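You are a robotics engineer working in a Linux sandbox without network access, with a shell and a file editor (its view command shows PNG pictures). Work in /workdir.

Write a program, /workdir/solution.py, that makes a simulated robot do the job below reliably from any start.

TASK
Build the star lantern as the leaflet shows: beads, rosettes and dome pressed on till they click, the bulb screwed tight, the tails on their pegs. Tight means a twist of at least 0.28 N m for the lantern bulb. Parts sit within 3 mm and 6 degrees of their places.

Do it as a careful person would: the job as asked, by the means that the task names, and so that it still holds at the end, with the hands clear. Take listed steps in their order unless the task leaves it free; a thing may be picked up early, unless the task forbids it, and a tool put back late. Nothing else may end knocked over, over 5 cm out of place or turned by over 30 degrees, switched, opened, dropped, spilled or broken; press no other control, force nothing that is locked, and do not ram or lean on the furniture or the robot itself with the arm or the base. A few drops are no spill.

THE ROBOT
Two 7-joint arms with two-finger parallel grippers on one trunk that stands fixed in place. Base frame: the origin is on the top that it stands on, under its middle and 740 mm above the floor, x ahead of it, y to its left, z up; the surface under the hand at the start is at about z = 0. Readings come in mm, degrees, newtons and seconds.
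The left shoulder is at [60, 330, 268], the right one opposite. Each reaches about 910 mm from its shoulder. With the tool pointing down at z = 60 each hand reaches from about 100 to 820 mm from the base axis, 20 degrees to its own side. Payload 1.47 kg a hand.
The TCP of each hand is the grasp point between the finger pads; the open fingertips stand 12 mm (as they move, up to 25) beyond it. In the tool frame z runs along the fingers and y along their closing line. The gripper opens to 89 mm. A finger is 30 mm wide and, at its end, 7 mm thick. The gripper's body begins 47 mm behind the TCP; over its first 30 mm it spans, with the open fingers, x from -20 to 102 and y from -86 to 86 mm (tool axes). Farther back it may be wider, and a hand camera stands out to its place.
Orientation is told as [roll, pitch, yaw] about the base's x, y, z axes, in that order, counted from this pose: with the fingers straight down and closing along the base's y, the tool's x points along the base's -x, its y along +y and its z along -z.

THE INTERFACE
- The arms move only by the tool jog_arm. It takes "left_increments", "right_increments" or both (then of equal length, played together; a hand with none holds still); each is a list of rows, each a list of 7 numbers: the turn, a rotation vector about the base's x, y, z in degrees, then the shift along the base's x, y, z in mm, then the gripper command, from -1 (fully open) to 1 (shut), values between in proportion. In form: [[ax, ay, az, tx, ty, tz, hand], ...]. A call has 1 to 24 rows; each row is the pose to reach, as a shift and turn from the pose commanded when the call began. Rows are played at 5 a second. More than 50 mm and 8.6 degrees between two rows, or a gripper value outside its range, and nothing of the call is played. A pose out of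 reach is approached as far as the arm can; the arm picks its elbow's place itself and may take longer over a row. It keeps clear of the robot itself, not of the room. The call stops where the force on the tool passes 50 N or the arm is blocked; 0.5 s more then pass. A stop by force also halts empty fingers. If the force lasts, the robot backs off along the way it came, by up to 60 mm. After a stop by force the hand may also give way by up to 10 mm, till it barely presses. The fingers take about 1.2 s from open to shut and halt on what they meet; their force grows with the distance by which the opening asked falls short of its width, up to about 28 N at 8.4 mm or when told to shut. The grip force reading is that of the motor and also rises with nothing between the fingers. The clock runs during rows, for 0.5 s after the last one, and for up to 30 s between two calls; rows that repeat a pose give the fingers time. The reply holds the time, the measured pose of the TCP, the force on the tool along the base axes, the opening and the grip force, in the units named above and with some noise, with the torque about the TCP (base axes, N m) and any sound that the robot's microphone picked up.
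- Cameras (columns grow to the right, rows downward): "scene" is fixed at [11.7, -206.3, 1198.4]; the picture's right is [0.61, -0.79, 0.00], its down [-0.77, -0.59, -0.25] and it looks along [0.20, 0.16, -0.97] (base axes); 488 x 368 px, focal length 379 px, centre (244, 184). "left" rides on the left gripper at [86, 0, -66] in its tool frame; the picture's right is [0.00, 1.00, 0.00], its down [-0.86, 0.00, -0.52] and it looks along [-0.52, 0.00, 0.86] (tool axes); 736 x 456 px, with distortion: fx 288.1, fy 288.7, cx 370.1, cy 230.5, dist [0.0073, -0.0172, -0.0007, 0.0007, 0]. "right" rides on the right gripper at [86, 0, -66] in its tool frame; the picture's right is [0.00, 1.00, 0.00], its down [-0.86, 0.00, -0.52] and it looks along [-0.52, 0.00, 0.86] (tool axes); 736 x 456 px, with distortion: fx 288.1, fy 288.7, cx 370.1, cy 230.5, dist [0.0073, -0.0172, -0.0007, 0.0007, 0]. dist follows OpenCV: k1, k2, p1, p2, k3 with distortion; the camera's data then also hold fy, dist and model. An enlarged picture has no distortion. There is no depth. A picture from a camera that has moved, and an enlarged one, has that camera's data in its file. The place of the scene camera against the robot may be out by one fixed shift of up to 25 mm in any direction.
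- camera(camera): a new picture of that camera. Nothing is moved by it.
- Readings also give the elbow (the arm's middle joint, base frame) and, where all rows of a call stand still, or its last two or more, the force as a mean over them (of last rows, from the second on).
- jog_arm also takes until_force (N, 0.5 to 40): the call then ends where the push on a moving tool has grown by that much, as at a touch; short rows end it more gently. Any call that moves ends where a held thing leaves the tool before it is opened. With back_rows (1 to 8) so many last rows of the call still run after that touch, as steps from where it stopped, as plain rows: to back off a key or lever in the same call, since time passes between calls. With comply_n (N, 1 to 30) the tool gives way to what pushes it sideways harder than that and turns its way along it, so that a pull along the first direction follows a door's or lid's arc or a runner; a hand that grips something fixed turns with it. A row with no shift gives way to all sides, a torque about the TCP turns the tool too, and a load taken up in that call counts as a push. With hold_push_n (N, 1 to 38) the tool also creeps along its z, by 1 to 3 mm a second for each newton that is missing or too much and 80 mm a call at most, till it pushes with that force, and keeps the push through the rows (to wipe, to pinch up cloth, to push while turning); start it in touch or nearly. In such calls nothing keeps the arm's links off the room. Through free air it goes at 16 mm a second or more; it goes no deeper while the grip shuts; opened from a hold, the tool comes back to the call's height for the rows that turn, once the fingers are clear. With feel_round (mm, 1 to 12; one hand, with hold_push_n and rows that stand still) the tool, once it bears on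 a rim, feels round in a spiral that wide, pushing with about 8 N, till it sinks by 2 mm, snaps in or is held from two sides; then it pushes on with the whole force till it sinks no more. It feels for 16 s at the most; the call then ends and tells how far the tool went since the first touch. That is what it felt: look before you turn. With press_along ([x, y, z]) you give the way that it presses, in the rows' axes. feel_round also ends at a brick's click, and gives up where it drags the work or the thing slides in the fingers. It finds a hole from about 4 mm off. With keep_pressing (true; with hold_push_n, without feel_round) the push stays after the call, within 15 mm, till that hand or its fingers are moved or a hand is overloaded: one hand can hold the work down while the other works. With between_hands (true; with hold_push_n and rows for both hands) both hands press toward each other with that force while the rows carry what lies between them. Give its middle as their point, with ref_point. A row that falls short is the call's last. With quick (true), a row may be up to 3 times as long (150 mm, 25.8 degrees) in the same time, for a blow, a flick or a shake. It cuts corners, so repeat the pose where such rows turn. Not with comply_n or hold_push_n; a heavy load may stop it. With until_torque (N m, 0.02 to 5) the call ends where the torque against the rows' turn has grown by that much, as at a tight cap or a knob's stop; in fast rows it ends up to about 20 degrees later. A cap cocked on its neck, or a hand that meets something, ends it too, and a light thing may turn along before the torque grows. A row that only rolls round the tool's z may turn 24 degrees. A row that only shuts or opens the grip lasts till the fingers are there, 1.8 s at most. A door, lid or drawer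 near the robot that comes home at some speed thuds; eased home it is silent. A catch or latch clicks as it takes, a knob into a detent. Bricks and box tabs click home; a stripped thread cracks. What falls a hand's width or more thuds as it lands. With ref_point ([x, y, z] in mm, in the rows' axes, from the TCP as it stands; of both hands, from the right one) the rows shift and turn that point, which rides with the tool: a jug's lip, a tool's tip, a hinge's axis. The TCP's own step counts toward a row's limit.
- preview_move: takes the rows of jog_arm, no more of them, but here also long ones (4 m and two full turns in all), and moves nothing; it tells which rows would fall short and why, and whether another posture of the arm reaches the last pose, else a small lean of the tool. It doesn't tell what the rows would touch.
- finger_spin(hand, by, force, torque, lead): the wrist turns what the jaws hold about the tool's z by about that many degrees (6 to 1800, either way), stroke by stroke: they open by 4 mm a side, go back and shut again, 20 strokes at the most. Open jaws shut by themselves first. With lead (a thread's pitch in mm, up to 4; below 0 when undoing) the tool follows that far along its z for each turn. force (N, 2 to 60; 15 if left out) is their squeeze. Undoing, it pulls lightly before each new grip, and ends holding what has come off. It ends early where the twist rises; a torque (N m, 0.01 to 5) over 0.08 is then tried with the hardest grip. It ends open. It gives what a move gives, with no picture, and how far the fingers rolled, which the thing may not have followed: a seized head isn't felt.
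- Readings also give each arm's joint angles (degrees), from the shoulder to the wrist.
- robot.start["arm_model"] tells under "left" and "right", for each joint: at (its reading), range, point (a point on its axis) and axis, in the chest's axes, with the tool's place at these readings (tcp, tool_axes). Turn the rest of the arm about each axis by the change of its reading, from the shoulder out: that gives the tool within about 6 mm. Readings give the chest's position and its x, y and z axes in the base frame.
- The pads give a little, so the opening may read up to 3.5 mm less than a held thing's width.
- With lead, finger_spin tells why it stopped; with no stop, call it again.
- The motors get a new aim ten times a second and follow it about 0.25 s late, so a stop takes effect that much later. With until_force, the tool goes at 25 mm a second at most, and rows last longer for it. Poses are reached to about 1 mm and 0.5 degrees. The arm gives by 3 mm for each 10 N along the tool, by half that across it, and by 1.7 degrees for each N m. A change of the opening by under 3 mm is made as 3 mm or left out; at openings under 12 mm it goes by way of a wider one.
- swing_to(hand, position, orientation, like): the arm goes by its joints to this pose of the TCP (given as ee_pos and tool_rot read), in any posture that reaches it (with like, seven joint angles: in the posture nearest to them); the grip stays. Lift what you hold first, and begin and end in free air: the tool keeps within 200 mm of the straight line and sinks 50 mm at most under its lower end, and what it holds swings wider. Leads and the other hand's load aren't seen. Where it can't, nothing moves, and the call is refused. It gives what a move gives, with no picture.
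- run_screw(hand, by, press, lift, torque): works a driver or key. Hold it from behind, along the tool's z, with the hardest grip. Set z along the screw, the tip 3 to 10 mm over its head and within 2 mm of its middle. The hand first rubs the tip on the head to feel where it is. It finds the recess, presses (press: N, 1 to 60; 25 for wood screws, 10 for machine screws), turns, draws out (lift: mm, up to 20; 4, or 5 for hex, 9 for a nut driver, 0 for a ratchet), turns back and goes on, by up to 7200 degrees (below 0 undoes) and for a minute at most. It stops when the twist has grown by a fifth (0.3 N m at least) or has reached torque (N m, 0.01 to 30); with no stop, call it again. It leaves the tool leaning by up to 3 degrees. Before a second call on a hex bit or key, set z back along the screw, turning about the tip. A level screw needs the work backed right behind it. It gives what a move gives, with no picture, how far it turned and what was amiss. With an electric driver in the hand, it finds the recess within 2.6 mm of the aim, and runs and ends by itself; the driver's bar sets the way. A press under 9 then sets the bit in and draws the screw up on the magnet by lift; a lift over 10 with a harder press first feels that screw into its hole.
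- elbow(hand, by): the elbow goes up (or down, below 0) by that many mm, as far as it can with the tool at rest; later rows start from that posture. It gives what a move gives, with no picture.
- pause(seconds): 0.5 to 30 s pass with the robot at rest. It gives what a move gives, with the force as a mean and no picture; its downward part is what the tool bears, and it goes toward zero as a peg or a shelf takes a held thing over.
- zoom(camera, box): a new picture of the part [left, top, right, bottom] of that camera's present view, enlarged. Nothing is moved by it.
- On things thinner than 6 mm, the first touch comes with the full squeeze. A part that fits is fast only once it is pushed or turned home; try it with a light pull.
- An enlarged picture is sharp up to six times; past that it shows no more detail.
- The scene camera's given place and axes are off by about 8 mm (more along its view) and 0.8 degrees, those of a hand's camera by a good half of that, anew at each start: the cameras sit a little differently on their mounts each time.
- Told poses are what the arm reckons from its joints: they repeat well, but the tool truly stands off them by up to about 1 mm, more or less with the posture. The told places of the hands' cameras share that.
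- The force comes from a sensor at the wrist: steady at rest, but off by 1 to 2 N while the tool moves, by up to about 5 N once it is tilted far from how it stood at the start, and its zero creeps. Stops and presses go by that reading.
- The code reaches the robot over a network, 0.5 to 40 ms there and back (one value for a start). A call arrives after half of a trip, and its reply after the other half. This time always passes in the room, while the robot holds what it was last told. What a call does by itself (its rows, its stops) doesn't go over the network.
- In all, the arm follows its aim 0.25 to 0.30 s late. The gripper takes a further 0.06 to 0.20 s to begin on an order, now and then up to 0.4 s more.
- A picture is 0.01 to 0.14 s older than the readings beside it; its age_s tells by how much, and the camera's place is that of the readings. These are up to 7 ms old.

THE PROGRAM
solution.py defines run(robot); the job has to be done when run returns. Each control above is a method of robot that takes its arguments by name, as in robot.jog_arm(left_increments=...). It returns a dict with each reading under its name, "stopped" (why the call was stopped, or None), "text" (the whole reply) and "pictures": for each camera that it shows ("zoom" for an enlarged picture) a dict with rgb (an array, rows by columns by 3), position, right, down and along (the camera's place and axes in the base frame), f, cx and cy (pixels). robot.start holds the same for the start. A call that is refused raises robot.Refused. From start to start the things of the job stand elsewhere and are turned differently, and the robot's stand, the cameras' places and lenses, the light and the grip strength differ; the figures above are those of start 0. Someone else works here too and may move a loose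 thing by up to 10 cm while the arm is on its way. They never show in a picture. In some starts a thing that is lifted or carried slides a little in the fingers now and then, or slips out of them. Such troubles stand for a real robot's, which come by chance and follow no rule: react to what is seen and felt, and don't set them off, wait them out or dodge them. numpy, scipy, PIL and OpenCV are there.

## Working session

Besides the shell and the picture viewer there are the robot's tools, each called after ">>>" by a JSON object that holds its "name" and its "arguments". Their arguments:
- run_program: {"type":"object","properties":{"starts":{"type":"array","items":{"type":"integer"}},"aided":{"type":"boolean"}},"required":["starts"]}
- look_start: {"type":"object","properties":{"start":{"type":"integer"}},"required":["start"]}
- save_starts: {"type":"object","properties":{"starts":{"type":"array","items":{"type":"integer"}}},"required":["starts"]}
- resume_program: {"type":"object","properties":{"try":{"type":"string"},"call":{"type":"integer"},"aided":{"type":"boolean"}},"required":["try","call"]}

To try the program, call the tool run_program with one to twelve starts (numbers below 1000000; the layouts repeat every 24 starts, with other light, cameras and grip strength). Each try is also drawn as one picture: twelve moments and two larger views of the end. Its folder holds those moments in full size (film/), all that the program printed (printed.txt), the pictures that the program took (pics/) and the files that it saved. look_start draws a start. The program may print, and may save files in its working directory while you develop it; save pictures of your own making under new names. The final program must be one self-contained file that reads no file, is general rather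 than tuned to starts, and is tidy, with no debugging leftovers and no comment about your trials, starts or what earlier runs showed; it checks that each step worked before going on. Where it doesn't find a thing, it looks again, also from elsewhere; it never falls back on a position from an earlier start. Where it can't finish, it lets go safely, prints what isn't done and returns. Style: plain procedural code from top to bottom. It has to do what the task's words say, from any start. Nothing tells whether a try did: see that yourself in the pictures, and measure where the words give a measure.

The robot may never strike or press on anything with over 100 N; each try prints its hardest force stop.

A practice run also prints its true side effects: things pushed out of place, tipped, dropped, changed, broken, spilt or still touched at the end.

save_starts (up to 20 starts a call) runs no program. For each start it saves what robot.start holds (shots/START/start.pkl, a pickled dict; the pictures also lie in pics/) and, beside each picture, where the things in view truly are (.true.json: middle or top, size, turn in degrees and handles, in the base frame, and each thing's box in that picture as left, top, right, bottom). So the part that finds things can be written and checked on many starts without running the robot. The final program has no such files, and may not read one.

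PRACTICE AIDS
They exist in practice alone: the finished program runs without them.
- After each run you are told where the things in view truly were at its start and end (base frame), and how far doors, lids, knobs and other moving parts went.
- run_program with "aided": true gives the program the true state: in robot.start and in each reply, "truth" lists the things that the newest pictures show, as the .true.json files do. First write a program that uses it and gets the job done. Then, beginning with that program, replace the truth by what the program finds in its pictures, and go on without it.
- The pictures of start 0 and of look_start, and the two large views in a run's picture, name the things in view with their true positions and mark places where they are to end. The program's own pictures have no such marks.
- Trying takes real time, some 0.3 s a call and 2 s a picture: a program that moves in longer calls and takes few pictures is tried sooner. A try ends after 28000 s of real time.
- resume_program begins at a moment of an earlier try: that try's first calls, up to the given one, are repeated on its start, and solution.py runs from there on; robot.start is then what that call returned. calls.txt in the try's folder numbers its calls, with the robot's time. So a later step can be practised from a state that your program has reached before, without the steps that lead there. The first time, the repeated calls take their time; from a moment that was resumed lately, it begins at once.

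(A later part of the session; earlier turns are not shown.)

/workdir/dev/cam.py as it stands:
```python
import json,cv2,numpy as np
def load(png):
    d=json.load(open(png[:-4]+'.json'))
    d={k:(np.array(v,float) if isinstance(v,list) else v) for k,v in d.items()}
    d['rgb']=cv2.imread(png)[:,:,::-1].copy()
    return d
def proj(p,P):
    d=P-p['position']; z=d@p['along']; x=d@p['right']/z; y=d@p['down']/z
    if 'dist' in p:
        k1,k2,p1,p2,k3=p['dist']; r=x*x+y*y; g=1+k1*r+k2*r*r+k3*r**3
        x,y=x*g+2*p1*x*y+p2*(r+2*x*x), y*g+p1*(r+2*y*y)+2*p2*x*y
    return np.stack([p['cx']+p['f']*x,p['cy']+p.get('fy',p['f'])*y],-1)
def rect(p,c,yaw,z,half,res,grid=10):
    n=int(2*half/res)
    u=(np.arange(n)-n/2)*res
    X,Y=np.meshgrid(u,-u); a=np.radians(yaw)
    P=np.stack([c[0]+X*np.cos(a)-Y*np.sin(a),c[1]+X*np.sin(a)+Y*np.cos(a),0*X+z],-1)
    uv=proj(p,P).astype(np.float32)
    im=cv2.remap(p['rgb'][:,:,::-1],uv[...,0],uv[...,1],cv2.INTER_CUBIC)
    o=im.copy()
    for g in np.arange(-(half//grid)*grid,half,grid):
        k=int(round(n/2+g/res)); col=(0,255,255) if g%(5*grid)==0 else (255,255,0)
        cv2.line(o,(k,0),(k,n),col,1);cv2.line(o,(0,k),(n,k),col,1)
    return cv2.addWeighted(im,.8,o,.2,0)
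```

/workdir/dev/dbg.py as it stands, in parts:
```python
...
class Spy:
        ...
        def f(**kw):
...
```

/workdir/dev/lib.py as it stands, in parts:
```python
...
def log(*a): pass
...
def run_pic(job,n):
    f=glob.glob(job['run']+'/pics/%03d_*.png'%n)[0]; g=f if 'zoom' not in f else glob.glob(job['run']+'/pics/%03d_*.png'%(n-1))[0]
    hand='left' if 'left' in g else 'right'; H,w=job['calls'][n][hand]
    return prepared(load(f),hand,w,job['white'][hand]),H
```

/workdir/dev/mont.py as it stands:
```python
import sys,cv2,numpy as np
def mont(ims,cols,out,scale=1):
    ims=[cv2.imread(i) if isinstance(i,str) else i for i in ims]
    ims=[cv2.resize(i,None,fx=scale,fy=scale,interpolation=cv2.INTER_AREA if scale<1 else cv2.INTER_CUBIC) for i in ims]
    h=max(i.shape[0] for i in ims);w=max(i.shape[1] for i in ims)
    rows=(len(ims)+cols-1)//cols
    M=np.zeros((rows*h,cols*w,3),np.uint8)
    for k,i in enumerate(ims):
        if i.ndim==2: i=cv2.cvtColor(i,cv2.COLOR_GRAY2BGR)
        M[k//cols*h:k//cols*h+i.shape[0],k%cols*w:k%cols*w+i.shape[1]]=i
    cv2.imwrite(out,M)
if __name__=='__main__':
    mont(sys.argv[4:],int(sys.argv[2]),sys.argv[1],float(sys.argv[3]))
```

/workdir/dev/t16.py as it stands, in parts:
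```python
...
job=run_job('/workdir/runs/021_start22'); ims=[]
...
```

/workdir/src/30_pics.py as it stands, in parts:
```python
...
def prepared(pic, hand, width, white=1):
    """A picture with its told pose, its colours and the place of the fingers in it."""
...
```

```bash
cd /workdir && cat src/75_plan.py src/80_work.py src/85_bulb.py src/90_run.py; cat dev/lib.py dev/t16.py dev/xc.py dev/rep.py
```

```text
# ---------------------------------------------------------------- choosing grips

LEANS = np.array([0, 7, -7, 14, -14, 21, -21, 28, -28, 35, -35, 44])      # about the fingers' closing line
ROLLS = (0, 12, -12)        # about a long part's axis; once lifted, the part lies straight between the pads again


def grip_pose(kind, turn, lean):
    """The hand's pose in the frame of the part that it holds."""
    along, height, width = GRIPS[kind]
    slant = np.radians(lean)
    return (pose(along, 0, height + 13 * abs(np.sin(slant)), turn) @ pose(-4 * np.sin(slant), pitch=lean)
            @ pose(z=finger_length(width)))


def turns_of(kind):
    return range(0, 360, 15 if kind in ROUND else 180)


def stance_cost(job, maps, hand, H, points, headroom):
    """What it costs to have the hand at H and to come down there from that much higher; infinite if it can't."""
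    margin = min(reach_margin(hand, H), reach_margin(hand, raised(H, headroom)))
    if margin <= 0:
        return np.inf
    failures = sum(barred_hand == hand and apart(H, B) < 15 and norm(to_vector(inv(H) @ B)[3:] * [3, 3, 1]) < 25
                   for barred_hand, B in job["barred"])
    return (crowding(maps, apply(H, points)) + 20 / (margin + 5) + (tilt(H) / 10) ** 2
            + abs(arm_state(hand, H)[3] - 180) / 200 + 30 * failures)


def rolled(kind, roll):
    """What a roll of the hand about a part's long axis does to a grip."""
    _, height, width = GRIPS[kind]
    return pose(z=height + abs(np.radians(roll)) * (width / 2 + 6), roll=roll) @ pose(z=-height)


def grip_costs(job, maps, kind, T, headroom):
    """What it costs to hold a part that is at T, by hand, lean and turn."""
    points = hand_points(GRIPS[kind][2] + 12)
    grips = [[T @ grip_pose(kind, turn, lean) for turn in turns_of(kind)] for lean in LEANS]
    return np.array([[[stance_cost(job, maps, hand, H, points, headroom) for H in row] for row in grips]
                     for hand in SIDES])


def best_grip(kind, taking, leaving):
    """The cheapest way to take a part so that it can be left elsewhere: its cost, the hand and the grip."""
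    total = taking + (leaving.min(2, keepdims=True) if kind in ROUND else leaving)
    hand, lean, turn = np.unravel_index(total.argmin(), total.shape)
    return total.min(), list(SIDES)[hand], grip_pose(kind, turns_of(kind)[turn], LEANS[lean])


def free_spots(maps, kind, near):
    """Places on the table with room for a part and the fingers round it, the nearest first."""
    room = cv2.distanceTransform(np.uint8(maps[0] == 0), cv2.DIST_L2, 5) * CELL
    spots = GRID[::4, ::4][room[::4, ::4] > min(radius_of(kind) + 30, 75)]
    chosen = []
    for spot in spots[norm(spots - near[:2, 3], axis=1).argsort()]:
        if all(norm(spot - earlier) > 70 for earlier in chosen):
            chosen.append(spot)
    return chosen


def plan(job, kind):
    """The next move of a part of this kind: straight to a seat or, where no hand does that well, to a better spot."""
    takings = []
    for thing in loose_things(job, kind):
        maps = height_maps(job, thing)
        takings += [(grip_costs(job, maps, kind, thing["pose"] @ rolled(kind, roll), 70) + 4 * abs(roll), thing, roll)
                    for roll in ([0] if kind in ROUND else ROLLS)]
    maps = height_maps(job)
    upright = np.where(abs(LEANS) > (0 if kind == "bulb" else 15), np.inf, (LEANS / 6) ** 2)[:, None]
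    seatings = {seat: upright + grip_costs(job, maps, kind, job["frame"] @ SEATS[kind][seat], 60)
                for seat in open_seats(job, kind)}
    options = [(*best_grip(kind, taking, seating), thing, roll, seat, None)
               for taking, thing, roll in takings for seat, seating in seatings.items()]
    detour = 8
    floor = min(taking[0].min() for taking in takings) + min(map(np.min, seatings.values())) + detour
    for spot in free_spots(maps, kind, job["frame"])[:16]:
        if min(option[0] for option in options) <= floor + 6:
            break
        for yaw in [0] if kind in ROUND else range(0, 360, 20):
            T = pose(*spot, 0, yaw) @ pose(-np.vstack(BODIES[kind])[:, 0].mean())
            there = grip_costs(job, maps, kind, T, 70)
            onward = detour + min(best_grip(kind, there, seating)[0] for seating in seatings.values())
            options += [(*best_grip(kind, taking + onward, there), thing, roll, None, T)
                        for taking, thing, roll in takings]
    best = min(options, key=lambda option: option[0])
    return dict(zip(("cost", "hand", "grip", "thing", "roll", "seat", "spot"), best))


def best_stance(job, hand, goal):
    """The best pose of the hand that has the held part at the goal; a round part may be turned any way."""
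    load, maps = job["load"][0], height_maps(job)
    points, turns = hand_points(opening(job, hand) + 12), range(0, 360, 5 if load["kind"] in ROUND else 360)
    stances = [goal @ pose(yaw=turn) @ inv(load["held"]) for turn in turns]
    return min(stances, key=lambda H: stance_cost(job, maps, hand, H, points, 60))


# ---------------------------------------------------------------- handling parts

def level(T):
    return pose(*T[:3, 3], heading(T[:, 0]))


def holding(job, hand, kind):
    return abs(opening(job, hand) - GRIPS[kind][2]) < 4.5


def pick(job, hand, thing, grip, roll):
    """Goes over a loose part, looks where exactly it lies and takes it. Returns whether the hand holds it."""
    kind, width = thing["kind"], GRIPS[thing["kind"]][2]
    held, grip = inv(grip) @ pose(z=-rolled(kind, roll)[2, 3]), rolled(kind, roll) @ grip
    if not (park(job, other(hand)) and go(job, hand, raised(thing["pose"] @ grip, 70), width + 14)):
        return False
    pic = photo(job, hand)
    T, match = fit_resting(job, pic, kind, thing["pose"], 16)
    log("check", kind, to_vector(inv(thing["pose"]) @ T), match, colour_share(job, pic, kind, T))
    room = crowding(height_maps(job, thing), apply(thing["pose"] @ grip, hand_points(width + 12)))
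    job["loose"] = [known for known in job["loose"] if known is not thing]
    job["last seen"] = thing["pose"][:3, 3]
    note_things(job, [pic])
    if match < 0.5 or colour_share(job, pic, kind, T) < 0.5:
        return False
    thing = dict(thing, pose=T, held=held)
    job["loose"] = [known for known in job["loose"] if apart(known["pose"], T) > 12] + [thing]
    H = T @ grip
    if crowding(height_maps(job, thing), apply(H, hand_points(width + 12))) > room + 90:
        return False
    move(job, hand, [raised(H, height_of(kind) - GRIPS[kind][1] + 12)])
    if move(job, hand, [H], until_force=6) and not is_at(job, hand, H):
        move(job, hand, [H], until_force=6)
    if is_at(job, hand, H):
        set_fingers(job, hand, 0)
        if holding(job, hand, kind):
            job["load"] = [job["loose"].pop()]
            return True
        set_fingers(job, hand, max(width, opening(job, hand)) + 14)
    job["barred"].append((hand, H))
    rise(job, hand, 70)
    return False


def carry(job, hand, H):
    """Carries the held part to this pose of the hand. Returns whether it got there, still held."""
    for _ in range(3):
        if travel(job, hand, H) and holding(job, hand, job["load"][0]["kind"]):
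            return True
        set_fingers(job, hand, 0)
        if not holding(job, hand, job["load"][0]["kind"]):
            return False
        if travel(job, hand, aloft(hand, hand_pose(job, hand))):
            swing(job, hand, aloft(hand, H))
    job["barred"].append((hand, H))
    return False


def measure_load(job, hand, pic):
    """Finds how the part sits in the fingers. Returns its pose and how well that matches the picture."""
    load, H = job["load"][0], hand_pose(job, hand)
    kind, guess = load["kind"], H @ load["held"]
    leeway = [3, 0.5, 1.5, 0.5, 2, 0.01 if kind in ROUND else 1]
    T, match = fit_part(job, close_up(job, pic, kind, guess), kind, guess, [8, 0, 5, 0, 8, 0], leeway, H)
    log("held", kind, H[:3, :3].T @ (T - guess)[:3, 3], "tilt", tilt(T), match)
    load["pose"] = T if match > 0.45 else guess
    load["held"] = inv(H) @ (load["pose"] if tilt(load["pose"]) > 2 else level(load["pose"]))
    return match


def measure_frame(job, pic):
    """The frame's pose as this picture has it, or None if the frame isn't about where it was."""
    for turn in (0, 4, -4, 8, -8, 12, -12):
        frame, match = fit_frame(job, pic, job["frame"] @ pose(yaw=turn), [4, 4, 1, 0.2, 0.2, 2], 5 + abs(turn) / 4)
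        log("frame", to_vector(inv(job["frame"]) @ frame), match)
        if match > 0.7:
            job["frame"] = at_height(level(frame), 0)
            return frame
    return None


def release(job, hand):
    """Opens the fingers and draws them up and away."""
    load = job["load"].pop()
    job["last seen"] = (hand_pose(job, hand) @ load["held"])[:3, 3]
    if opening(job, hand) > 6:
        set_fingers(job, hand, opening(job, hand) + 12)
    rise(job, hand, 60)


def set_down(job, hand, spot):
    """Puts the held part on the table and lets go of it."""
    load = job["load"][0]
    if carry(job, hand, raised(best_stance(job, hand, spot), 15)):
        measure_load(job, hand, photo(job, hand))
        H = at_height(level(load["pose"]), 0) @ inv(load["held"])
        move(job, hand, [raised(H, 8), raised(H, -4)], step=3, until_force=4)
        job["loose"].append(dict(load, pose=at_height(level(load["pose"]), 0)))
    release(job, hand)


def line_up(job, hand, seat):
    """Brings the held part exactly over its seat. Returns the hand's pose for the seated part, or None."""
    load = job["load"][0]
    kind, S = load["kind"], SEATS[load["kind"]][seat]
    above = ENTRIES[kind] - S[2, 3] + 10
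    H = best_stance(job, hand, job["frame"] @ S)
    if not carry(job, hand, raised(H, above)):
        return None
    for _ in range(4):
        pic = photo(job, hand)
        measure_load(job, hand, pic)
        frame = measure_frame(job, pic)
        if frame is None or not holding(job, hand, kind):
            return None
        turned = load["pose"] if kind in ROUND else frame @ S
        H = pose(*(frame @ S)[:3, 3], heading(turned[:, 0])) @ inv(load["held"])
        change = to_vector(inv(raised(H, above)) @ hand_pose(job, hand))
        if norm(change) < 5:
            move(job, hand, [raised(H, above - 5)])
            return H
        move(job, hand, [raised(H, above)])
    return None


def lower_onto(job, hand, H, rest):
    """Lowers the held part over its peg until the hand is no more than `rest` above H. Returns whether it is."""
    for force in (4, 8):
        move(job, hand, [raised(H, -3)], step=3, until_force=force)
        log("touch", (hand_pose(job, hand) - H)[:3, 3])
        if hand_pose(job, hand)[2, 3] < H[2, 3] + rest:
            return True
    move(job, hand, [hand_pose(job, hand)] * 2, hold_push_n=9, feel_round=3)
    log("felt", (hand_pose(job, hand) - H)[:3, 3])
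    return hand_pose(job, hand)[2, 3] < H[2, 3] + rest


def press(job, hand, force):
    """Presses straight down, aiming a little toward the shoulder since the loaded arm gives way outward."""
    here = hand_pose(job, hand)
    goal = pose(*-0.1 * force * circle(arm_state(hand, here)[0])) @ raised(here, -0.45 * force - 2)
    move(job, hand, [goal], step=1.2, until_force=force)


def press_home(job, hand, kind, seat):
    """Presses on a part's top with the shut fingers. Returns whether it clicked."""
    clicks, maps = job["clicks"], height_maps(job)
    top = job["frame"] @ SEATS[kind][seat] @ pose(z=height_of(kind) + 12)
    stances = [top @ pose(yaw=turn, pitch=lean) @ pose(z=finger_length(0))
               for turn in turns_of(kind) for lean in LEANS[:5]]
    H = min(stances, key=lambda H: stance_cost(job, maps, hand, H, hand_points(0), 30) + tilt(H))
    if travel(job, hand, raised(H, 10), 0):
        set_fingers(job, hand, 0)
        move(job, hand, [raised(H, -14)], step=3, until_force=4)
        if hand_pose(job, hand)[2, 3] < H[2, 3] - 6:
            press(job, hand, 34)
        rise(job, hand, 60, GRIPS[kind][2] + 12)
    return job["clicks"] > clicks


def sits_right(job, pic, kind, seat):
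    """Whether the picture shows a part on this seat."""
    frame = measure_frame(job, pic)
    if frame is None:
        return False
    S = frame @ SEATS[kind][seat]
    T, match = fit_resting(job, pic, kind, S, 4)
    miss = to_vector(inv(S) @ T)
    log("sits", kind, seat, miss, match, colour_share(job, pic, kind, T))
    return match > 0.4 and colour_share(job, pic, kind, T) > 0.5 and norm(miss[:3]) < 2.8 and norm(miss[3:]) < 6


def fit_on(job, hand, seat):
    """Puts the held part on this seat, makes it fast and lets go. Returns whether it sits there as it should."""
    kind, clicks = job["load"][0]["kind"], job["clicks"]
    for _ in range(4):
        H = line_up(job, hand, seat)
        if H is None:
            return False
        if lower_onto(job, hand, H, RESTS[kind]):
            break
        move(job, hand, [raised(H, ENTRIES[kind] - SEATS[kind][seat][2, 3] + 10)], step=10)
    else:
        job["barred"].append((hand, H))
        return False
    if kind in CLICKING and job["clicks"] == clicks:
        press(job, hand, 24)
        log("pressed", (hand_pose(job, hand) - H)[:3, 3])
    fast = start_thread(job, hand) if kind == "bulb" else True
    release(job, hand)
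    job["seated"].append((kind, seat))
    if kind == "bulb":
        measure_frame(job, photo(job, hand))
        fast = tighten_bulb(job, hand)
    elif kind in CLICKING and job["clicks"] == clicks:
        measure_frame(job, photo(job, hand))
        fast = press_home(job, hand, kind, seat)
    right = sits_right(job, photo(job, hand), kind, seat)
    if not (fast and right): print("DOUBT", kind, seat, fast, right, job["robot"].n)
    return True


# ---------------------------------------------------------------- the bulb's thread

def start_thread(job, hand):
    """Gives the bulb its first turn, after which it stands in the socket by itself. Returns whether it ran freely."""
    stopped = command(job, "finger_spin", hand=hand, by=400, force=15, torque=0.07, lead=3)
    return not stopped and "twist" not in job["read"]["text"]


def hold_frame(job, hand):
    """Pins the frame's rim to the table with shut fingers, leaning away from the other hand at the hub."""
    maps, hub = height_maps(job), job["frame"][:3, 3]

    def cost(H):
        own, others = (abs(wrap(heading(H[:3, 3] - hub) - heading(SHOULDERS[h] - hub))) for h in (hand, other(hand)))
        return stance_cost(job, maps, hand, H, hand_points(0), 60) + own / 20 + max(0, 120 - others) / 5

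    H = min((job["frame"] @ pose(yaw=angle) @ pose(132, 0, 16) @ pose(pitch=30) @ pose(0, 0, finger_length(0), turn)
             for angle in range(0, 360, 36) for turn in (90, -90)), key=cost)
    log("hold", cost(H))
    if not go(job, hand, raised(H, 25), 0) or not move(job, hand, [raised(H, -14)], step=4, until_force=4):
        return False
    move(job, hand, [raised(hand_pose(job, hand), -6)], step=2)
    return job["read"][hand + "_wrist_force"][2] > 6


def tighten_bulb(job, hand):
    """Screws the bulb tight with this hand while the other holds the frame. Returns whether it is tight."""
    maps, points = height_maps(job), hand_points(40)
    H = min((job["frame"] @ SEATS["bulb"][0] @ pose(z=4) @ grip_pose("bulb", turn, 0) for turn in turns_of("bulb")),
            key=lambda H: stance_cost(job, maps, hand, raised(H, 40), points, 20))
    tight = False
    if go(job, hand, raised(H, 50), 42) and hold_frame(job, other(hand)):
        frame = measure_frame(job, photo(job, hand))
        H[:2, 3] = job["frame"][:2, 3]
        if frame is not None and not move(job, hand, [raised(H, 35), H], until_force=8):
            command(job, "finger_spin", hand=hand, by=900, force=28, torque=0.36, lead=3)
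            tight = "rose to the torque" in job["read"]["text"]
        set_fingers(job, hand, 42)
        rise(job, hand, 50)
    rise(job, other(hand), 30)
    park(job, other(hand))
    return tight


# ---------------------------------------------------------------- the job

def search(job, kind):
    """Looks for a loose part of this kind: round where one was last seen, then all over the table."""
    target = job["last seen"] * [1, 1, 0]
    for hand in sorted(SIDES, key=lambda hand: apart(hand_pose(job, hand), pose(*target))):
        pics = pictures_of(job, hand, target, 260, 3)
        dump(job, "search%d" % job["robot"].n, pics=[slim(p) for p in pics])
        note_things(job, pics)
        if loose_things(job, kind):
            return True
    for sweep in range(1):
        note_things(job, look_around(job, sweep))
        if loose_things(job, kind):
            return True
    return False


def fit_all(job, kind):
    """Fits the parts of one kind. Returns whether all their seats are filled."""
    for _ in range(3 + 2 * COUNTS[kind]):
        if not open_seats(job, kind) or not (loose_things(job, kind) or search(job, kind)):
            break
        step = plan(job, kind)
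        hand = step["hand"]
        log("PLAN", kind, step["cost"], hand, step["thing"]["pose"][:2, 3], "lean", tilt(step["grip"]), step["roll"], "seat", step["seat"], None if step["spot"] is None else step["spot"][:2, 3])
        if step["cost"] > 60: dump(job, "plan%d" % job["robot"].n)
        if step["cost"] > 500:
            job["loose"] = [thing for thing in job["loose"] if thing is not step["thing"]]
            continue
        if not pick(job, hand, step["thing"], step["grip"], step["roll"]):
            continue
        if step["seat"] is None:
            set_down(job, hand, step["spot"])
        elif fit_on(job, hand, step["seat"]):
            continue
        elif job["load"] and holding(job, hand, kind):
            set_down(job, hand, step["thing"]["pose"])
        elif job["load"]:
            release(job, hand)
    return not open_seats(job, kind)


def new_job(robot):
    return {"robot": robot, "read": robot.start, "clicks": 0, "frame": None, "loose": [], "load": [], "seated": [],
            "barred": [], "last seen": np.array([300.0, 0, 0]), "clutter": np.zeros(GRID.shape[:2], np.float32),
            "grip": dict.fromkeys(SIDES, -1.0), "fix": dict.fromkeys(SIDES, np.eye(4)),
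            "white": dict.fromkeys(SIDES, 1.0)}


def run(robot):
    job = new_job(Spy(robot))
    if not survey(job):
        print("no frame")
        return
    for kind in COUNTS:
        if not fit_all(job, kind):
            print("Not done:", kind, open_seats(job, kind))
        dump(job, "after_" + kind, call=job["robot"].n)
    for hand in SIDES:
        park(job, hand)
    print("end")


import glob,pickle,sys,json
sys.path.insert(0,'/workdir/dev')
exec(compile(''.join(open(f).read() for f in sorted(glob.glob('/workdir/src/*.py'))),'SRC','exec'))
from mont import mont
from cam import load
np.set_printoptions(precision=2,suppress=True,linewidth=170)
def draw(job,pic,kind,T,im=None,col=(0,255,0)):
    if im is None: im=(255*(pic['rgb'][:,:,::-1]/255)**.8).astype(np.uint8).copy()
    M=inv(camera_pose(job,pic))@T
    P=FRAME_POINTS if kind=='frame' else np.vstack([outline(pic,kind,M)[0]]+[r*circle(np.arange(0,360,20))+[x,0,z] for x,z,r in HOLES.get(kind,[])])
    for u,v in np.clip(pixels(pic,apply(M,P)),-100,2000): cv2.circle(im,(int(round(u)),int(round(v))),1,col,-1)
    return im
KN={'lantern frame':'frame','red star point':'point','blue collar':'collar','pink lantern tail':'tail','yellow bead':'bead','green rosette':'rosette'}
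def truth_list(t):
    out={}
    for x in t:
        k=KN.get(x['name'],'bulb' if 'bulb' in x['name'] else 'dome' if 'dome' in x['name'] else x['name'])
        T=pose(*x['centre'][:2],0,x['yaw'])@{'frame':pose(0,2.5),'point':pose(-4.3),'tail':pose(-38)}.get(k,np.eye(4))
        out[(k,*x['centre'])]={'kind':k,'pose':T}
    return list(out.values())
def survey_data(s):
    d=glob.glob(f'/workdir/runs/00[78]_start{s}')[0]
    fs=[f for f in sorted(glob.glob(d+'/pics/*.png')) if 'scene' not in f][:10]
    return [prepared(load(f),'left' if 'left' in f else 'right',89) for f in fs],truth_list(pickle.load(open(d+'/truth.pkl','rb')))
def log(*a): pass
def truths(run):
    f=open(run+'/truths.pkl','rb'); out=[]
    try:
        while 1: out.append(pickle.load(f))
    except EOFError: return out
def load_job(f):
    job=pickle.load(open(f,'rb')); return job,[prepared(p,p['hand'],p['width'],job['white'][p['hand']]) for p in job.pop('pics',[])]
def draw_map(job,centre,half=300,hands=(),scale=2):
    h=height_maps(job)[0]
    im=cv2.applyColorMap(np.uint8(255*np.sqrt((h/350).clip(0,1))),cv2.COLORMAP_JET); im[h==0]=0
    im=cv2.resize(im,None,fx=scale,fy=scale,interpolation=cv2.INTER_NEAREST)
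    for P in hands:
        for p in P:
            if p[2]<120: cv2.circle(im,tuple(np.int32((p[1::-1]-CORNER[::-1])/CELL*scale+scale/2)),1,(255,255,255),-1)
    im=np.pad(im,((400,400),(400,400),(0,0))); i,j=np.int32((np.array(centre[:2])-CORNER)/CELL*scale)+400; n=int(half/CELL*scale)
    return im[i-n:i+n,j-n:j+n][::-1,::-1].copy()
def rectified(job,pic,centre,half=300,n=480,z=5):
    x,y=np.meshgrid(np.linspace(half,-half,n),np.linspace(half,-half,n),indexing='ij'); P=np.stack([x+centre[0],y+centre[1],0*x+z],-1)
    return np.uint8(255*(sample(pic['rgb'],pixels(pic,apply(inv(camera_pose(job,pic)),P)))[...,::-1]/255)**.7).copy()
import re
def run_calls(run):
    """call number -> (hand, H, width) of the latest reading of each hand, and the text lines following"""
    out={}; last={}; n=0
    for l in open(run+'/log.txt'):
        m=re.match(r' +# (\d+) t\d+ \S+ (l|r) .*?\[([-\d., ]+)\] \[([-\d., ]+)\] F .* w ([-\d.]+)',l)
        if m:
            p,r=eval(m.group(3)),eval(m.group(4)); last=dict(last); last[{'l':'left','r':'right'}[m.group(2)]]=(pose(*p,*r[::-1]),float(m.group(5)))
        m=re.match(r' +# (\d+)',l)
        if m: n=int(m.group(1)); out[n]=dict(last,lines=[])
        elif n: out[n]['lines'].append(l.strip())
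    return out
def run_job(run):
    job=pickle.load(open(run+'/survey.pkl','rb')); job.pop('pics'); job['calls']=run_calls(run); job['run']=run; return job
def run_pic(job,n):
    f=glob.glob(job['run']+'/pics/%03d_*.png'%n)[0]; g=f if 'zoom' not in f else glob.glob(job['run']+'/pics/%03d_*.png'%(n-1))[0]
    hand='left' if 'left' in g else 'right'; H,w=job['calls'][n][hand]
    return prepared(load(f),hand,w,job['white'][hand]),H
from lib import *
job=run_job('/workdir/runs/021_start22'); ims=[]
for n,kind,lean in ((143,'bead',0),(161,'bead',0),(127,'point',0),(431,'tail',44)):
    pic,H=run_pic(job,n); best=[]
    for turn in (0,180):
        guess=H@inv(grip_pose(kind,turn,lean))
        best.append((*fit_part(job,pic,kind,guess,[8,0,5,0,8,0],[3,.5,1.5,.5,2,.01 if kind in ROUND else 1],H),guess))
    T,m,guess=max(best,key=lambda b:b[1]); print(n,H[:3,:3].T@(T-guess)[:3,3],m,tilt(H)); ims.append(draw(job,pic,kind,T))
mont(ims,2,'/workdir/pics/a.png',.8)
def begin(robot):
    job=new_job(Spy(robot)); job.update(JOB)
    for hand in SIDES: move(job, hand, [at_height(hand_pose(job, hand), 360)], 89)
    for hand in sorted(SIDES, key=lambda hand: -SIDES[hand] * hand_pose(job, hand)[1, 3]): swing(job, hand, polar(hand, 70*SIDES[hand], 330, 330))
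    return job
def resume(robot):
    job=new_job(Spy(robot)); job.update(JOB); return job
def still(job,h,n=3,dz=0,turn=0,**kw):
    command(job,'jog_arm',**{h+'_increments':[[0,0,turn,0,0,dz,job['grip'][h]]]*n},**kw); return job['read'][h+'_wrist_force'][2]
#!/usr/bin/env python3
# compact report of runs
import sys,re,numpy as np
def nums(s): return [float(x) for x in re.findall(r'-?\d+\.?\d*(?:e-?\d+)?',s)]
full='-v' in sys.argv
for r in [a for a in sys.argv[1:] if a!='-v']:
    L=open(r+'/log.txt').read().replace('\n ',' ').replace('   #','\n   #').split('\n'); out=[]; n=0
    for l in L:
        w=l.split()
        if not w: continue
        if w[0]=='#':
            n=int(w[1])
            if 'REFUSED' in l: out.append('REFUSED@%d'%n)
            if 'out of reach' in l: out.append('SHORT@%d'%n)
            if 'heard' in l: out.append('<'+re.search('heard: ([^|]*)',l).group(1).strip()+'>')
            if 'stopped' in l and 'FORCE' not in l: out.append('STOP@%d(%s)'%(n,l.split('stopped')[1].split(':',1)[1][:60]))
            if 'fingers rolled' in l: out.append('spin%.0f'%nums(l.split('fingers rolled')[1])[0])
        elif w[0]=='PLAN': out.append('|@%d %s%s c%.0f%s'%(n,w[1][:2],w[3][0].upper(),float(w[2]),'*' if 'seat None' in l else ''))
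        elif w[0]=='calib': out.append('calib%.1f'%max(nums(l)[16:]))
        elif w[0]=='survey': v=nums(l); out.append('found%d min%.1f'%(len(v),min(v)))
        elif w[0]=='check':
            v=nums(l)
            if full or v[6]<.65 or v[7]<.62 or np.hypot(*v[:2])>6: out.append('chk(%.0f m%.2f c%.2f)'%(np.hypot(*v[:2]),v[6],v[7]))
        elif w[0]=='held':
            v=nums(l)
            if full or v[4]<.6 or v[3]>2.5 or np.linalg.norm(v[:3])>2.5: out.append('held@%d(%.1f %.1f %.1f t%.0f m%.2f)'%(n,*v[:5]))
        elif w[0]=='frame':
            v=nums(l)
            if v[6]<.78 or np.hypot(*v[:2])>3.5 or abs(v[5])>2: out.append('frm@%d(%.1f %.1f m%.2f)'%(n,np.hypot(*v[:2]),v[5],v[6]))
        elif w[0] in('touch','felt','pressed'):
            if full or w[0]=='felt': out.append('%s%.1f'%(w[0][0].upper() if w[0]=='felt' else w[0][0],nums(l)[2]))
        elif w[0]=='sits':
            v=nums(l)[1:]
            if full or np.hypot(*v[:2])>1.9 or v[6]<.6 or v[7]<.62: out.append('sit(%.1f m%.2f c%.2f)'%(np.hypot(*v[:2]),v[6],v[7]))
        else: out.append('['+l[:70]+']')
    s=' '.join(out)
    if not full:
        s=re.sub(r'\|@\d+ (po|co|ta)[LR] c\d\d? (?=\|)','.',s+' |'); s=re.sub(r'\|@\d+ (be|ro|do)[LR] c\d\d? <snap> (?=[|.])','+',s)
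    print(r[5:],s)
```

```bash
cd /workdir && ls runs | tail -5; ls runs/021_start22; ls runs/021_start22/pics | grep png | tr '\n' ' ' | cut -c1-1500; echo; grep -n 'camera$\|zoom$' runs/021_start22/log.txt | awk '{printf "%s:%s ", $3,$4}' | cut -c1-1500; echo; head -30 runs/021_start22/calls.txt; python3 dev/rep.py runs/021_start22; df -h /workdir | tail -1
```

```text
016_start0
017_start0
018_start0
019_start0
021_start22
after_bead.pkl
after_bulb.pkl
after_collar.pkl
after_dome.pkl
after_point.pkl
after_rosette.pkl
after_tail.pkl
calls.txt
film
film.png
log.txt
pics
plan422.pkl
printed.txt
search225.pkl
solution.py
survey.pkl
truths.pkl
000_left.png 000_right.png 000_scene.png 008_left.png 010_left.png 015_left.png 018_left.png 020_left.png 022_left.png 027_left.png 030_left.png 034_right.png 036_right.png 041_right.png 044_right.png 046_right.png 048_right.png 053_right.png 056_right.png 059_right.png 064_left.png 067_left.png 069_left.png 073_left.png 079_left.png 080_zoom.png 086_left.png 091_left.png 097_left.png 098_zoom.png 104_left.png 109_left.png 115_left.png 116_zoom.png 121_left.png 126_left.png 132_left.png 133_zoom.png 138_left.png 143_left.png 145_left.png 152_left.png 153_zoom.png 160_left.png 165_left.png 170_left.png 171_zoom.png 179_left.png 184_left.png 190_left.png 191_zoom.png 199_left.png 203_left.png 209_left.png 210_zoom.png 217_left.png 221_left.png 223_left.png 230_left.png 231_zoom.png 239_left.png 240_zoom.png 249_left.png 255_left.png 258_left.png 260_left.png 262_left.png 265_left.png 272_left.png 273_zoom.png 280_left.png 284_left.png 290_left.png 291_zoom.png 296_left.png 300_left.png 306_left.png 307_zoom.png 313_left.png 317_left.png 324_left.png 325_zoom.png 331_left.png 335_left.png 341_left.png 342_zoom.png 348_left.png 352_left.png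 359_left.png 360_zoom.png 366_left.png 376_left.png 385_left.png 386_zoom.png 391_left.png 397_left.png 398_zoom.png 404_left.png 408_left.png 413_left.png 414_zoom.png 421_left.png 429_left.png 438_left.png 442_left.png 447_left.png 448_zoom.png 454_left.png 459_left.png 464_left.png 465_zoom.png 470_left.png 472_left.png 478_left.png 479_zoo

6:camera 8:camera 12:camera 14:camera 16:camera 18:camera 22:camera 24:camera 27:camera 29:camera 33:camera 35:camera 37:camera 39:camera 43:camera 45:camera 47:camera 51:camera 53:camera 55:camera 58:camera 63:camera 64:zoom 69:camera 73:camera 78:camera 79:zoom 84:camera 88:camera 93:camera 94:zoom 99:camera 103:camera 108:camera 109:zoom 114:camera 118:camera 120:camera 126:camera 127:zoom 133:camera 137:camera 142:camera 143:zoom 150:camera 154:camera 160:camera 161:zoom 168:camera 172:camera 177:camera 178:zoom 184:camera 188:camera 190:camera 196:camera 197:zoom 204:camera 205:zoom 213:camera 219:camera 221:camera 223:camera 225:camera 228:camera 234:camera 235:zoom 242:camera 246:camera 251:camera 252:zoom 257:camera 261:camera 266:camera 267:zoom 273:camera 277:camera 283:camera 284:zoom 290:camera 294:camera 299:camera 300:zoom 306:camera 310:camera 316:camera 317:zoom 323:camera 332:camera 341:camera 342:zoom 347:camera 352:camera 353:zoom 359:camera 363:camera 368:camera 369:zoom 375:camera 383:camera 391:camera 395:camera 400:camera 401:zoom 407:camera 411:camera 416:camera 417:zoom 422:camera 424:camera 430:camera 431:zoom 438:camera 445:camera 446:zoom 452:camera 

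1 1.2 s jog_arm
2 2.6 s jog_arm
3 5.5 s swing_to
4 9.4 s swing_to
5 11.4 s jog_arm
6 11.5 s camera
7 14.3 s jog_arm
8 14.3 s camera
9 16.4 s jog_arm
10 18.6 s swing_to
11 21.4 s jog_arm
12 21.4 s camera
13 24.2 s jog_arm
14 24.3 s camera
15 26.0 s swing_to
16 26.0 s camera
17 28.8 s jog_arm
18 28.9 s camera
19 30.9 s jog_arm
20 32.7 s swing_to
21 34.9 s jog_arm
22 35.0 s camera
23 37.8 s jog_arm
24 37.8 s camera
25 40.9 s swing_to
26 42.9 s jog_arm
27 42.9 s camera
28 45.7 s jog_arm
29 45.8 s camera
30 47.8 s jog_arm
021_start22 calib0.7 found20 min1.2 ....|@114 poL c12 chk(13 m0.29 c0.59) |@118 poL c53 held@127(2.6 -0.2 -1.2 t1 m0.34) sit(2.0 m0.76 c0.93) |@133 beL c3 <snap> STOP@147( it sank and bears again, or is held from two sides) F-1.5 |@150 beL c3 held@161(2.2 -0.3 -1.8 t1 m0.93) <snap> |@168 beL c5 held@178(1.3 -0.1 -2.3 t1 m1.00) <snap> |@184 beL c8 chk(1 m0.48 c0.96) |@188 beL c8 chk(0 m0.62 c0.96) F6.7 F0.1 <snap> |@225 beL c5 held@235(1.9 0.4 -2.0 t1 m0.91) <snap> .++++|@323 roR c35* SHORT@327 |@327 roL c36* SHORT@336 +|@359 buL c0 spin400 [hold 18.18] STOP@385( the twist at the wrist rose to the torque asked for) spin468 frm@391(0.3 2.7 m0.98) +.|@422 taL c74* held@431(1.2 -0.3 0.2 t1 m0.34) |@434 taL c4 held@446(0.0 0.3 -0.6 t4 m0.82) |
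/dev/vda        252G  2.5G   79G   4% /
```

View /workdir/start0/pics/000_scene.png

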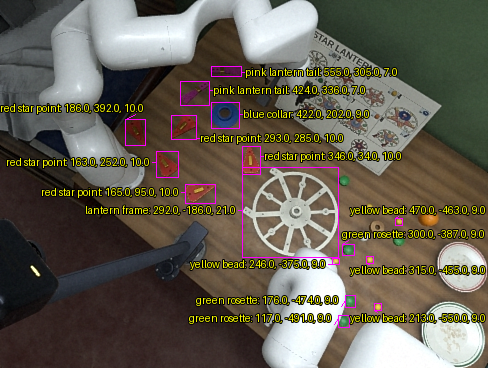

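```bash
cd /workdir && python3 - <<'E'
s=open('dev/lib.py').read()
i=s.index('def run_pic')
s=s[:i]+'''def run_pic(job,n):
    fs=sorted((f for f in glob.glob(job['run']+'/pics/*.png') if '/000_' not in f),key=lambda f:int(f.split('/')[-1].split('_')[0]))
    ns=[int(l.split()[1]) for l in open(job['run']+'/log.txt') if re.match(r' +# \\d+ (camera|zoom)$',l.rstrip())]
    k=ns.index(n); f=fs[k]; g=f if 'zoom' not in f else fs[k-1]
    hand='left' if 'left' in g else 'right'; H,w=job['calls'][n][hand]
    return prepared(load(f),hand,w,job['white'][hand]),H
'''
open('dev/lib.py','w').write(s)
E
cd dev && python3 t16.py
```

```text
143 [ 1.87  0.1  -1.34] 0.9809523809523809 0.14142132034022756
161 [ 2.25 -0.27 -1.83] 0.9313725490196079 0.3162276215233868
127 [ 3.15  0.95 -2.31] 0.47580645161290325 0.14142132034538188
431 [ 3.23 -0.33 -0.38] 0.18627450980392157 20.80022972931346
```

View /workdir/pics/a.png

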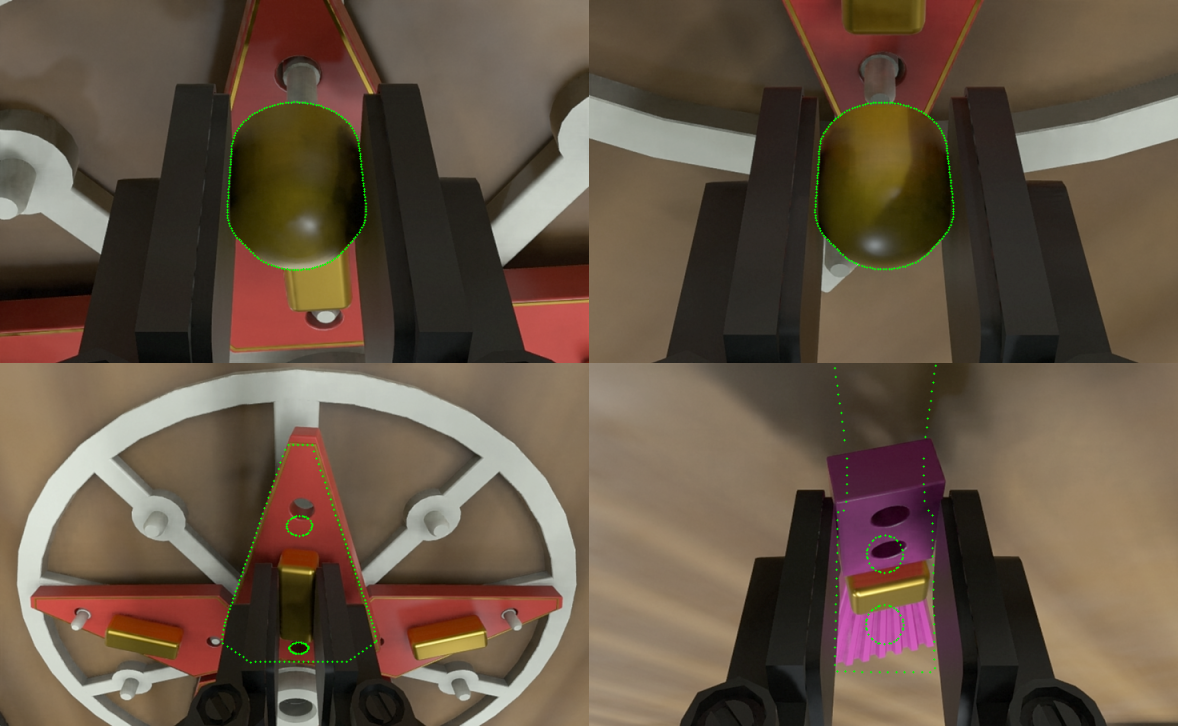

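```bash
cd /workdir && for r in runs/01[4-9]_* runs/021*; do grep -h '^held\|^touch\|^pressed\|^felt\|^sits' $r/log.txt 2>/dev/null| tr -s ' ' | cut -c1-90 | tr '\n' ';' | sed 's/;held/\nheld/g' ; echo; echo == $r; done | cut -c1-220
```

```text
touch [-0.67 0.49 0.39];touch [ 0.07 -0.59 0.39];touch [ 74.91 136.2 47.06];touch [-0.19 -0.7 0.29];touch [-0.25 0. 8. ];touch [-0.58 -0.28 6.4 ];touch [ 0.44 -0.37 5.01];touch [0.3 0.18 4.95];touch [-0.95 -0.44 4.28];to
== runs/014_start0

== runs/015_start0
held point [-0.96 0.08 1.1 ] tilt 0.32 0.91;touch [-1.64 -1.32 0.19]
held point [-0.18 0.1 1.2 ] tilt 0.24 0.73
held bead [ 1.11 0.15 -0.41] tilt 0.49 0.98;touch [ 0.43 -0.3 6.52]
held bead [ 1.64 -0.03 1.81] tilt 0.1 0.94
held rosette [-0.11 0.15 0.11] tilt 0.18 0.82;touch [-0.13 0.51 6.29]
held rosette [-0.08 -0. 3.24] tilt 0.87 0.8
held bead [ 1.03 0.06 -0.24] tilt 0.43 0.92;touch [-0.38 -1.6 7.23]
held bead [1.53 0.02 0.42] tilt 0.27 0.96
held rosette [0.16 0.14 0.24] tilt 0.18 0.82;touch [-2.02 0.12 1.31]
held rosette [-0.68 0.03 0.97] tilt 0.35 0.81
held bulb [-0.3 0.02 0.57] tilt 0.31 0.99;touch [0.1 0.53 5.24]
held bulb [0.63 0.21 0.47] tilt 0.25 0.79
held bulb [ 1.43 -0.36 -0.32] tilt 0.7 0.62
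held bulb [-1.32 0.18 2.05] tilt 0.34 0.89
held bulb [-0.13 0.05 0.05] tilt 0.21 0.86;
== runs/016_start0

== runs/017_start0
held collar [-0.69 0.21 0.84] tilt 0.3 0.93;touch [ 0.8 -0.57 -0.03];sits collar 0 [-0.6 0.6 -0. 0. -0. -0. ] 0.91 0.81
held bulb [0.54 0.72 0.9 ] tilt 0.29 0.89;touch [0.18 0.48 7.58]
held dome [0.45 0.68 0.74] tilt 0.79 0.93
held dome [-0.39 0.06 0.45] tilt 0.24 0.92
held dome [-0.29 0.82 0.73] tilt 0.98 0.96
held dome [-0.25 0.13 0.37] tilt 0.25 0.89
held dome [-0.41 0.54 0.3 ] tilt 0.48 0.92
held dome [-0.86 0.05 0.31] tilt 0.6 0.89
held dome [-0.11 0.76 1.57] tilt 0.81 0.96
held dome [-0.86 0.09 0.01] tilt 0.25 0.9
held dome [-0.08 0.49 0.89] tilt 0.95 0.97
held dome [-0.34 0.66 0.08] tilt 0.4 0.92
held dome [-0.55 0.75 1.17] tilt 0.65 0.96
held dome [-0.67 0.25 0.06] tilt 0.11 0.9
held dome [0.27 0.27 1.2 ] tilt 0.77 0.92
held dome [-0.84 0.66 -0.42] tilt 0.24 0.92
held dome [-0.48 0.66 1.13] tilt 0.61 0.93
held dome [-0.98 -0.04 -0.11] tilt 0.27 0.93
held dome [0.64 0.51 1.36] tilt 0.49 0.94
held dome [-0.64 0.44 0.06] tilt 0.43 0.9
held dome [0.5 0.46 1.45] tilt 0.69 0.96
held dome [-0.98 0.44 0.08] tilt 0.15 0.92
held dome [0.14 0.64 1.11] tilt 0.85 0.94
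held dome [-0.31 0.27 -0.37] tilt 0.27 0.9
held tail [-0.65 0.42 0.9 ] tilt 0.19 0.91
held tail [-0.21 -0.13 1.03] tilt 0.33 0.71
held tail [-0.75 0.19 0.26] tilt 0.71 0.88
held tail [-0.57 0.02 0.41] tilt 0.13 0.67
held tail [-0.55 0.23 0.9 ] tilt 0.82 0.89
held tail [-0.13 0.14 0.81] tilt 0.68 0.69
held tail [-0.37 0.19 0.71] tilt 0.3 0.9
held tail [-0.7 0.07 0.56] tilt 0.22 0.69
held tail [-1.12 0.59 0.58] tilt 0.45 0.86
held tail [ 0.4 -0.35 0.49] tilt 0.4 0.73
held tail [-1.18 -0.07 0.71] tilt 1.0 0.83
held tail [-0.18 0.11 1.17] tilt 0.79 0.67
held tail [-0.74 0.32 0.55] tilt 0.7 0.88
held tail [0.09 0.13 0.88] tilt 0.41 0.74
held tail [-0.47 -0.1 0.75] tilt 1.0 0.82
held tail [-0.29 0.24 0.51] tilt 0.7 0.57
held tail [-0.77 -0. 0.78] tilt 1.12 0.82
held tail [-0.59 0.14 0.61] tilt 0.81 0.59
held tail [-0.29 -0.19 0.41] tilt 0.42 0.87
held tail [-0.35 0.32 0.74] tilt 0.58 0.7
held tail [-0.52 -0.14 0.72] tilt 1.17 0.85
held tail [-0.64 0.44 0.72] tilt 0.87 0.57
held tail [-0.87 0.11 0.03] tilt 0.6 0.84
held tail [-0.42 -0.02 0.9 ] tilt 0.45 0.71
held tail [0.45 0.29 1.22] tilt 0.69 0.82
held tail [-0.78 -0.22 0.85] tilt 0.4 0.66
held tail [-0.18 -0.06 0.59] tilt 0.49 0.86
held tail [-0.04 0.04 0.57] tilt 0.27 0.72;
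== runs/018_start0
held bulb [ 2.25 0.34 -0.46] tilt 1.43 0.69;touch [-0.58 0.06 10. ];sits bulb 0 [ 3.84 -1.68 -0. -0. 0. -0. ] 0.64 0.6
held dome [-0.16 0.79 0.98] tilt 0.7 0.93;touch [ 0.53 -0.04 1.35];pressed [ 0.93 0.16 -2.95];sits dome 0 [ 0.36 0.12 0. -0. 0. -0. ] 0.91 0.73
held tail [-0.57 -0.11 1.26] tilt 1.38 0.81;touch [ 0.02 -0.06 13.22];touch [ 0.12 -0.66 2.92];felt [-2.78 -2.56 2.72]
held tail [-0.27 0.1 0.27] tilt 6.72 0.98
held tail [ 0.12 -0.22 -0.1 ] tilt 0.95 0.9;touch [ 0.83 -0.17 12.96];touch [ 0.23 -0.57 2.66];felt [ 3.93 -1.97 2.36];sits tail 0 [-2.01 0.4 -0. -0. -0. 0.77] 0.91 0.98
held tail [-0.23 0.29 0.49] tilt 0.64 0.8;touch [ 0.36 -0.7 0.52];sits tail 1 [-0.36 -0.2 0. 0. -0. 0.25] 0.6 0.89;
== runs/019_start0
held point [-0.52 -0.21 0.26] tilt 0.33 0.97;touch [ 0.48 -0.09 0.67];sits point 1 [-0.59 0.08 -0. -0. 0. 0.12] 0.81 0.94
held point [-0.78 -0.24 0.24] tilt 0.57 0.84;touch [0.41 0.19 0.67];sits point 4 [-0.69 -0.19 0. 0. -0. -0.1 ] 0.86 0.91
held point [ 0.61 -0.14 0.48] tilt 0.34 0.93;touch [-0.13 -0.06 0.51];sits point 2 [-1.4 0.23 -0. 0. -0. -0.34] 0.83 0.89
held point [ 0.69 -0.12 0.9 ] tilt 0.28 0.83;touch [-0.39 0.9 0.18];sits point 3 [-0.56 0.14 -0. -0. -0. 0.11] 0.78 0.96
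held point [ 2.57 -0.22 -1.25] tilt 1.28 0.34;touch [-0.49 -0.59 2.7 ];touch [0.81 0.91 0.9 ];sits point 0 [-1.97 -0.52 -0. 0. -0. -0.56] 0.76 0.93
held bead [ 1.87 0.1 -1.34] tilt 0.12 0.98;touch [ 0.37 -0.13 6.8 ];touch [ 0.37 -0.23 6.7 ];felt [-2.63 -0.43 -1.5 ];sits bead 2 [-1.56 0.16 -0. 0. 0. -0. ] 0.83 0.84
held bead [ 2.25 -0.27 -1.83] tilt 0.54 0.93;touch [0.31 0.02 4.43];touch [0.41 0.12 0.43];pressed [ 0.71 0.32 -2.17];sits bead 3 [-0.93 -0.04 -0. -0. -0. 0. ] 0.91 0.87
held bead [ 1.26 -0.05 -2.27] tilt 0.69 1.0;touch [ 0.25 -0.53 0.1 ];pressed [ 0.25 -0.43 -4.3 ];sits bead 4 [-0.74 -0.03 -0. -0. -0. 0. ] 0.88 0.79
held bead [ 1.3 -0.06 -1.42] tilt 0.53 0.99;touch [ 0.43 -0.16 7.06];touch [ 0.43 -0.26 7.06];felt [-1.17 0.94 6.66]
held bead [ 0.4 -0.12 -0.71] tilt 0.34 0.98;touch [ 0.1 -0.53 6.18];touch [ 0.2 -0.33 6.08];felt [-0.5 0.87 0.08];pressed [-0.2 1.17 -2.02];sits bead 1 [-1.47 -0.22 -0. 0. 0. 0. ] 0.91 0.84
held bead [ 1.94 0.36 -1.99] tilt 0.72 0.91;touch [0.78 0.06 5.58];touch [-0.12 -0.04 -0.12];pressed [-0.02 -0.04 -3.72];sits bead 0 [-0.32 0.13 0. 0. 0. 0. ] 0.78 0.79
held collar [ 0.14 -0.27 -0.17] tilt 0.34 0.96;touch [0.55 0.33 0.34];sits collar 0 [-0.28 0.01 0. -0. -0. -0. ] 0.8 0.78
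held rosette [ 0.46 -0.27 0.36] tilt 0.2 0.79;touch [0.44 0.08 2.32];pressed [ 0.24 0.18 -1.58];sits rosette 0 [-0.24 -0.46 -0. 0. -0. -0. ] 0.92 0.94
held rosette [-0.65 0.13 0.78] tilt 0.42 0.8;touch [0.9 0.59 2.13];pressed [ 0.6 0.49 -1.27];sits rosette 3 [ 0.06 0.34 -0. 0. -0. -0. ] 0.82 0.87
held rosette [ 0.21 -0.27 0.82] tilt 0.75 0.81;touch [ 0.37 -0.29 2.61];pressed [ 0.07 -0.29 -0.09];sits rosette 4 [-0.68 0. -0. -0. -0. -0. ] 0.89 0.93
held rosette [0.39 0.04 1.01] tilt 0.18 0.87;touch [-0.16 0.07 2.27];pressed [-0.96 -0.33 -0.33];sits rosette 2 [-0.59 0. -0. -0. -0. 0. ] 0.91 0.93
held rosette [-0.1 -0.11 1.14] tilt 1.76 0.89
held rosette [1.1 0.08 0.84] tilt 0.13 0.82;touch [ 0.2 -0.24 2. ];pressed [-0. -0.34 -0.3 ];sits rosette 1 [-0.26 -0.59 -0. 0. -0. 0. ] 0.94 0.93
held bulb [-0.3 -0.26 -0.76] tilt 0.51 0.97;touch [ 0.15 -0.27 8.05];sits bulb 0 [ 0.25 -0.81 0. 0. 0. 0. ] 0.89 0.95
held dome [-0.4 0. -0.05] tilt 0.12 0.82;touch [ 0.28 -0.29 1.31];pressed [ 1.08 0.21 -2.89];sits dome 0 [ 0.35 0.11 0. -0. 0. 0. ] 0.93 0.81
held tail [-0.53 -0.16 0.04] tilt 0.81 0.86;touch [0.52 0.16 0.91];sits tail 1 [-1.46 -0.63 -0. -0. -0. 0.88] 0.69 0.94
held tail [ 1.23 -0.28 0.2 ] tilt 0.7 0.34
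held tail [ 0. 0.28 -0.58] tilt 4.03 0.82;touch [-0.02 0.66 12.49];touch [0.38 0.16 0.49];sits tail 0 [-1.84 -0.39 -0. -0. 0. 0.42] 0.65 0.94;
== runs/021_start22
```

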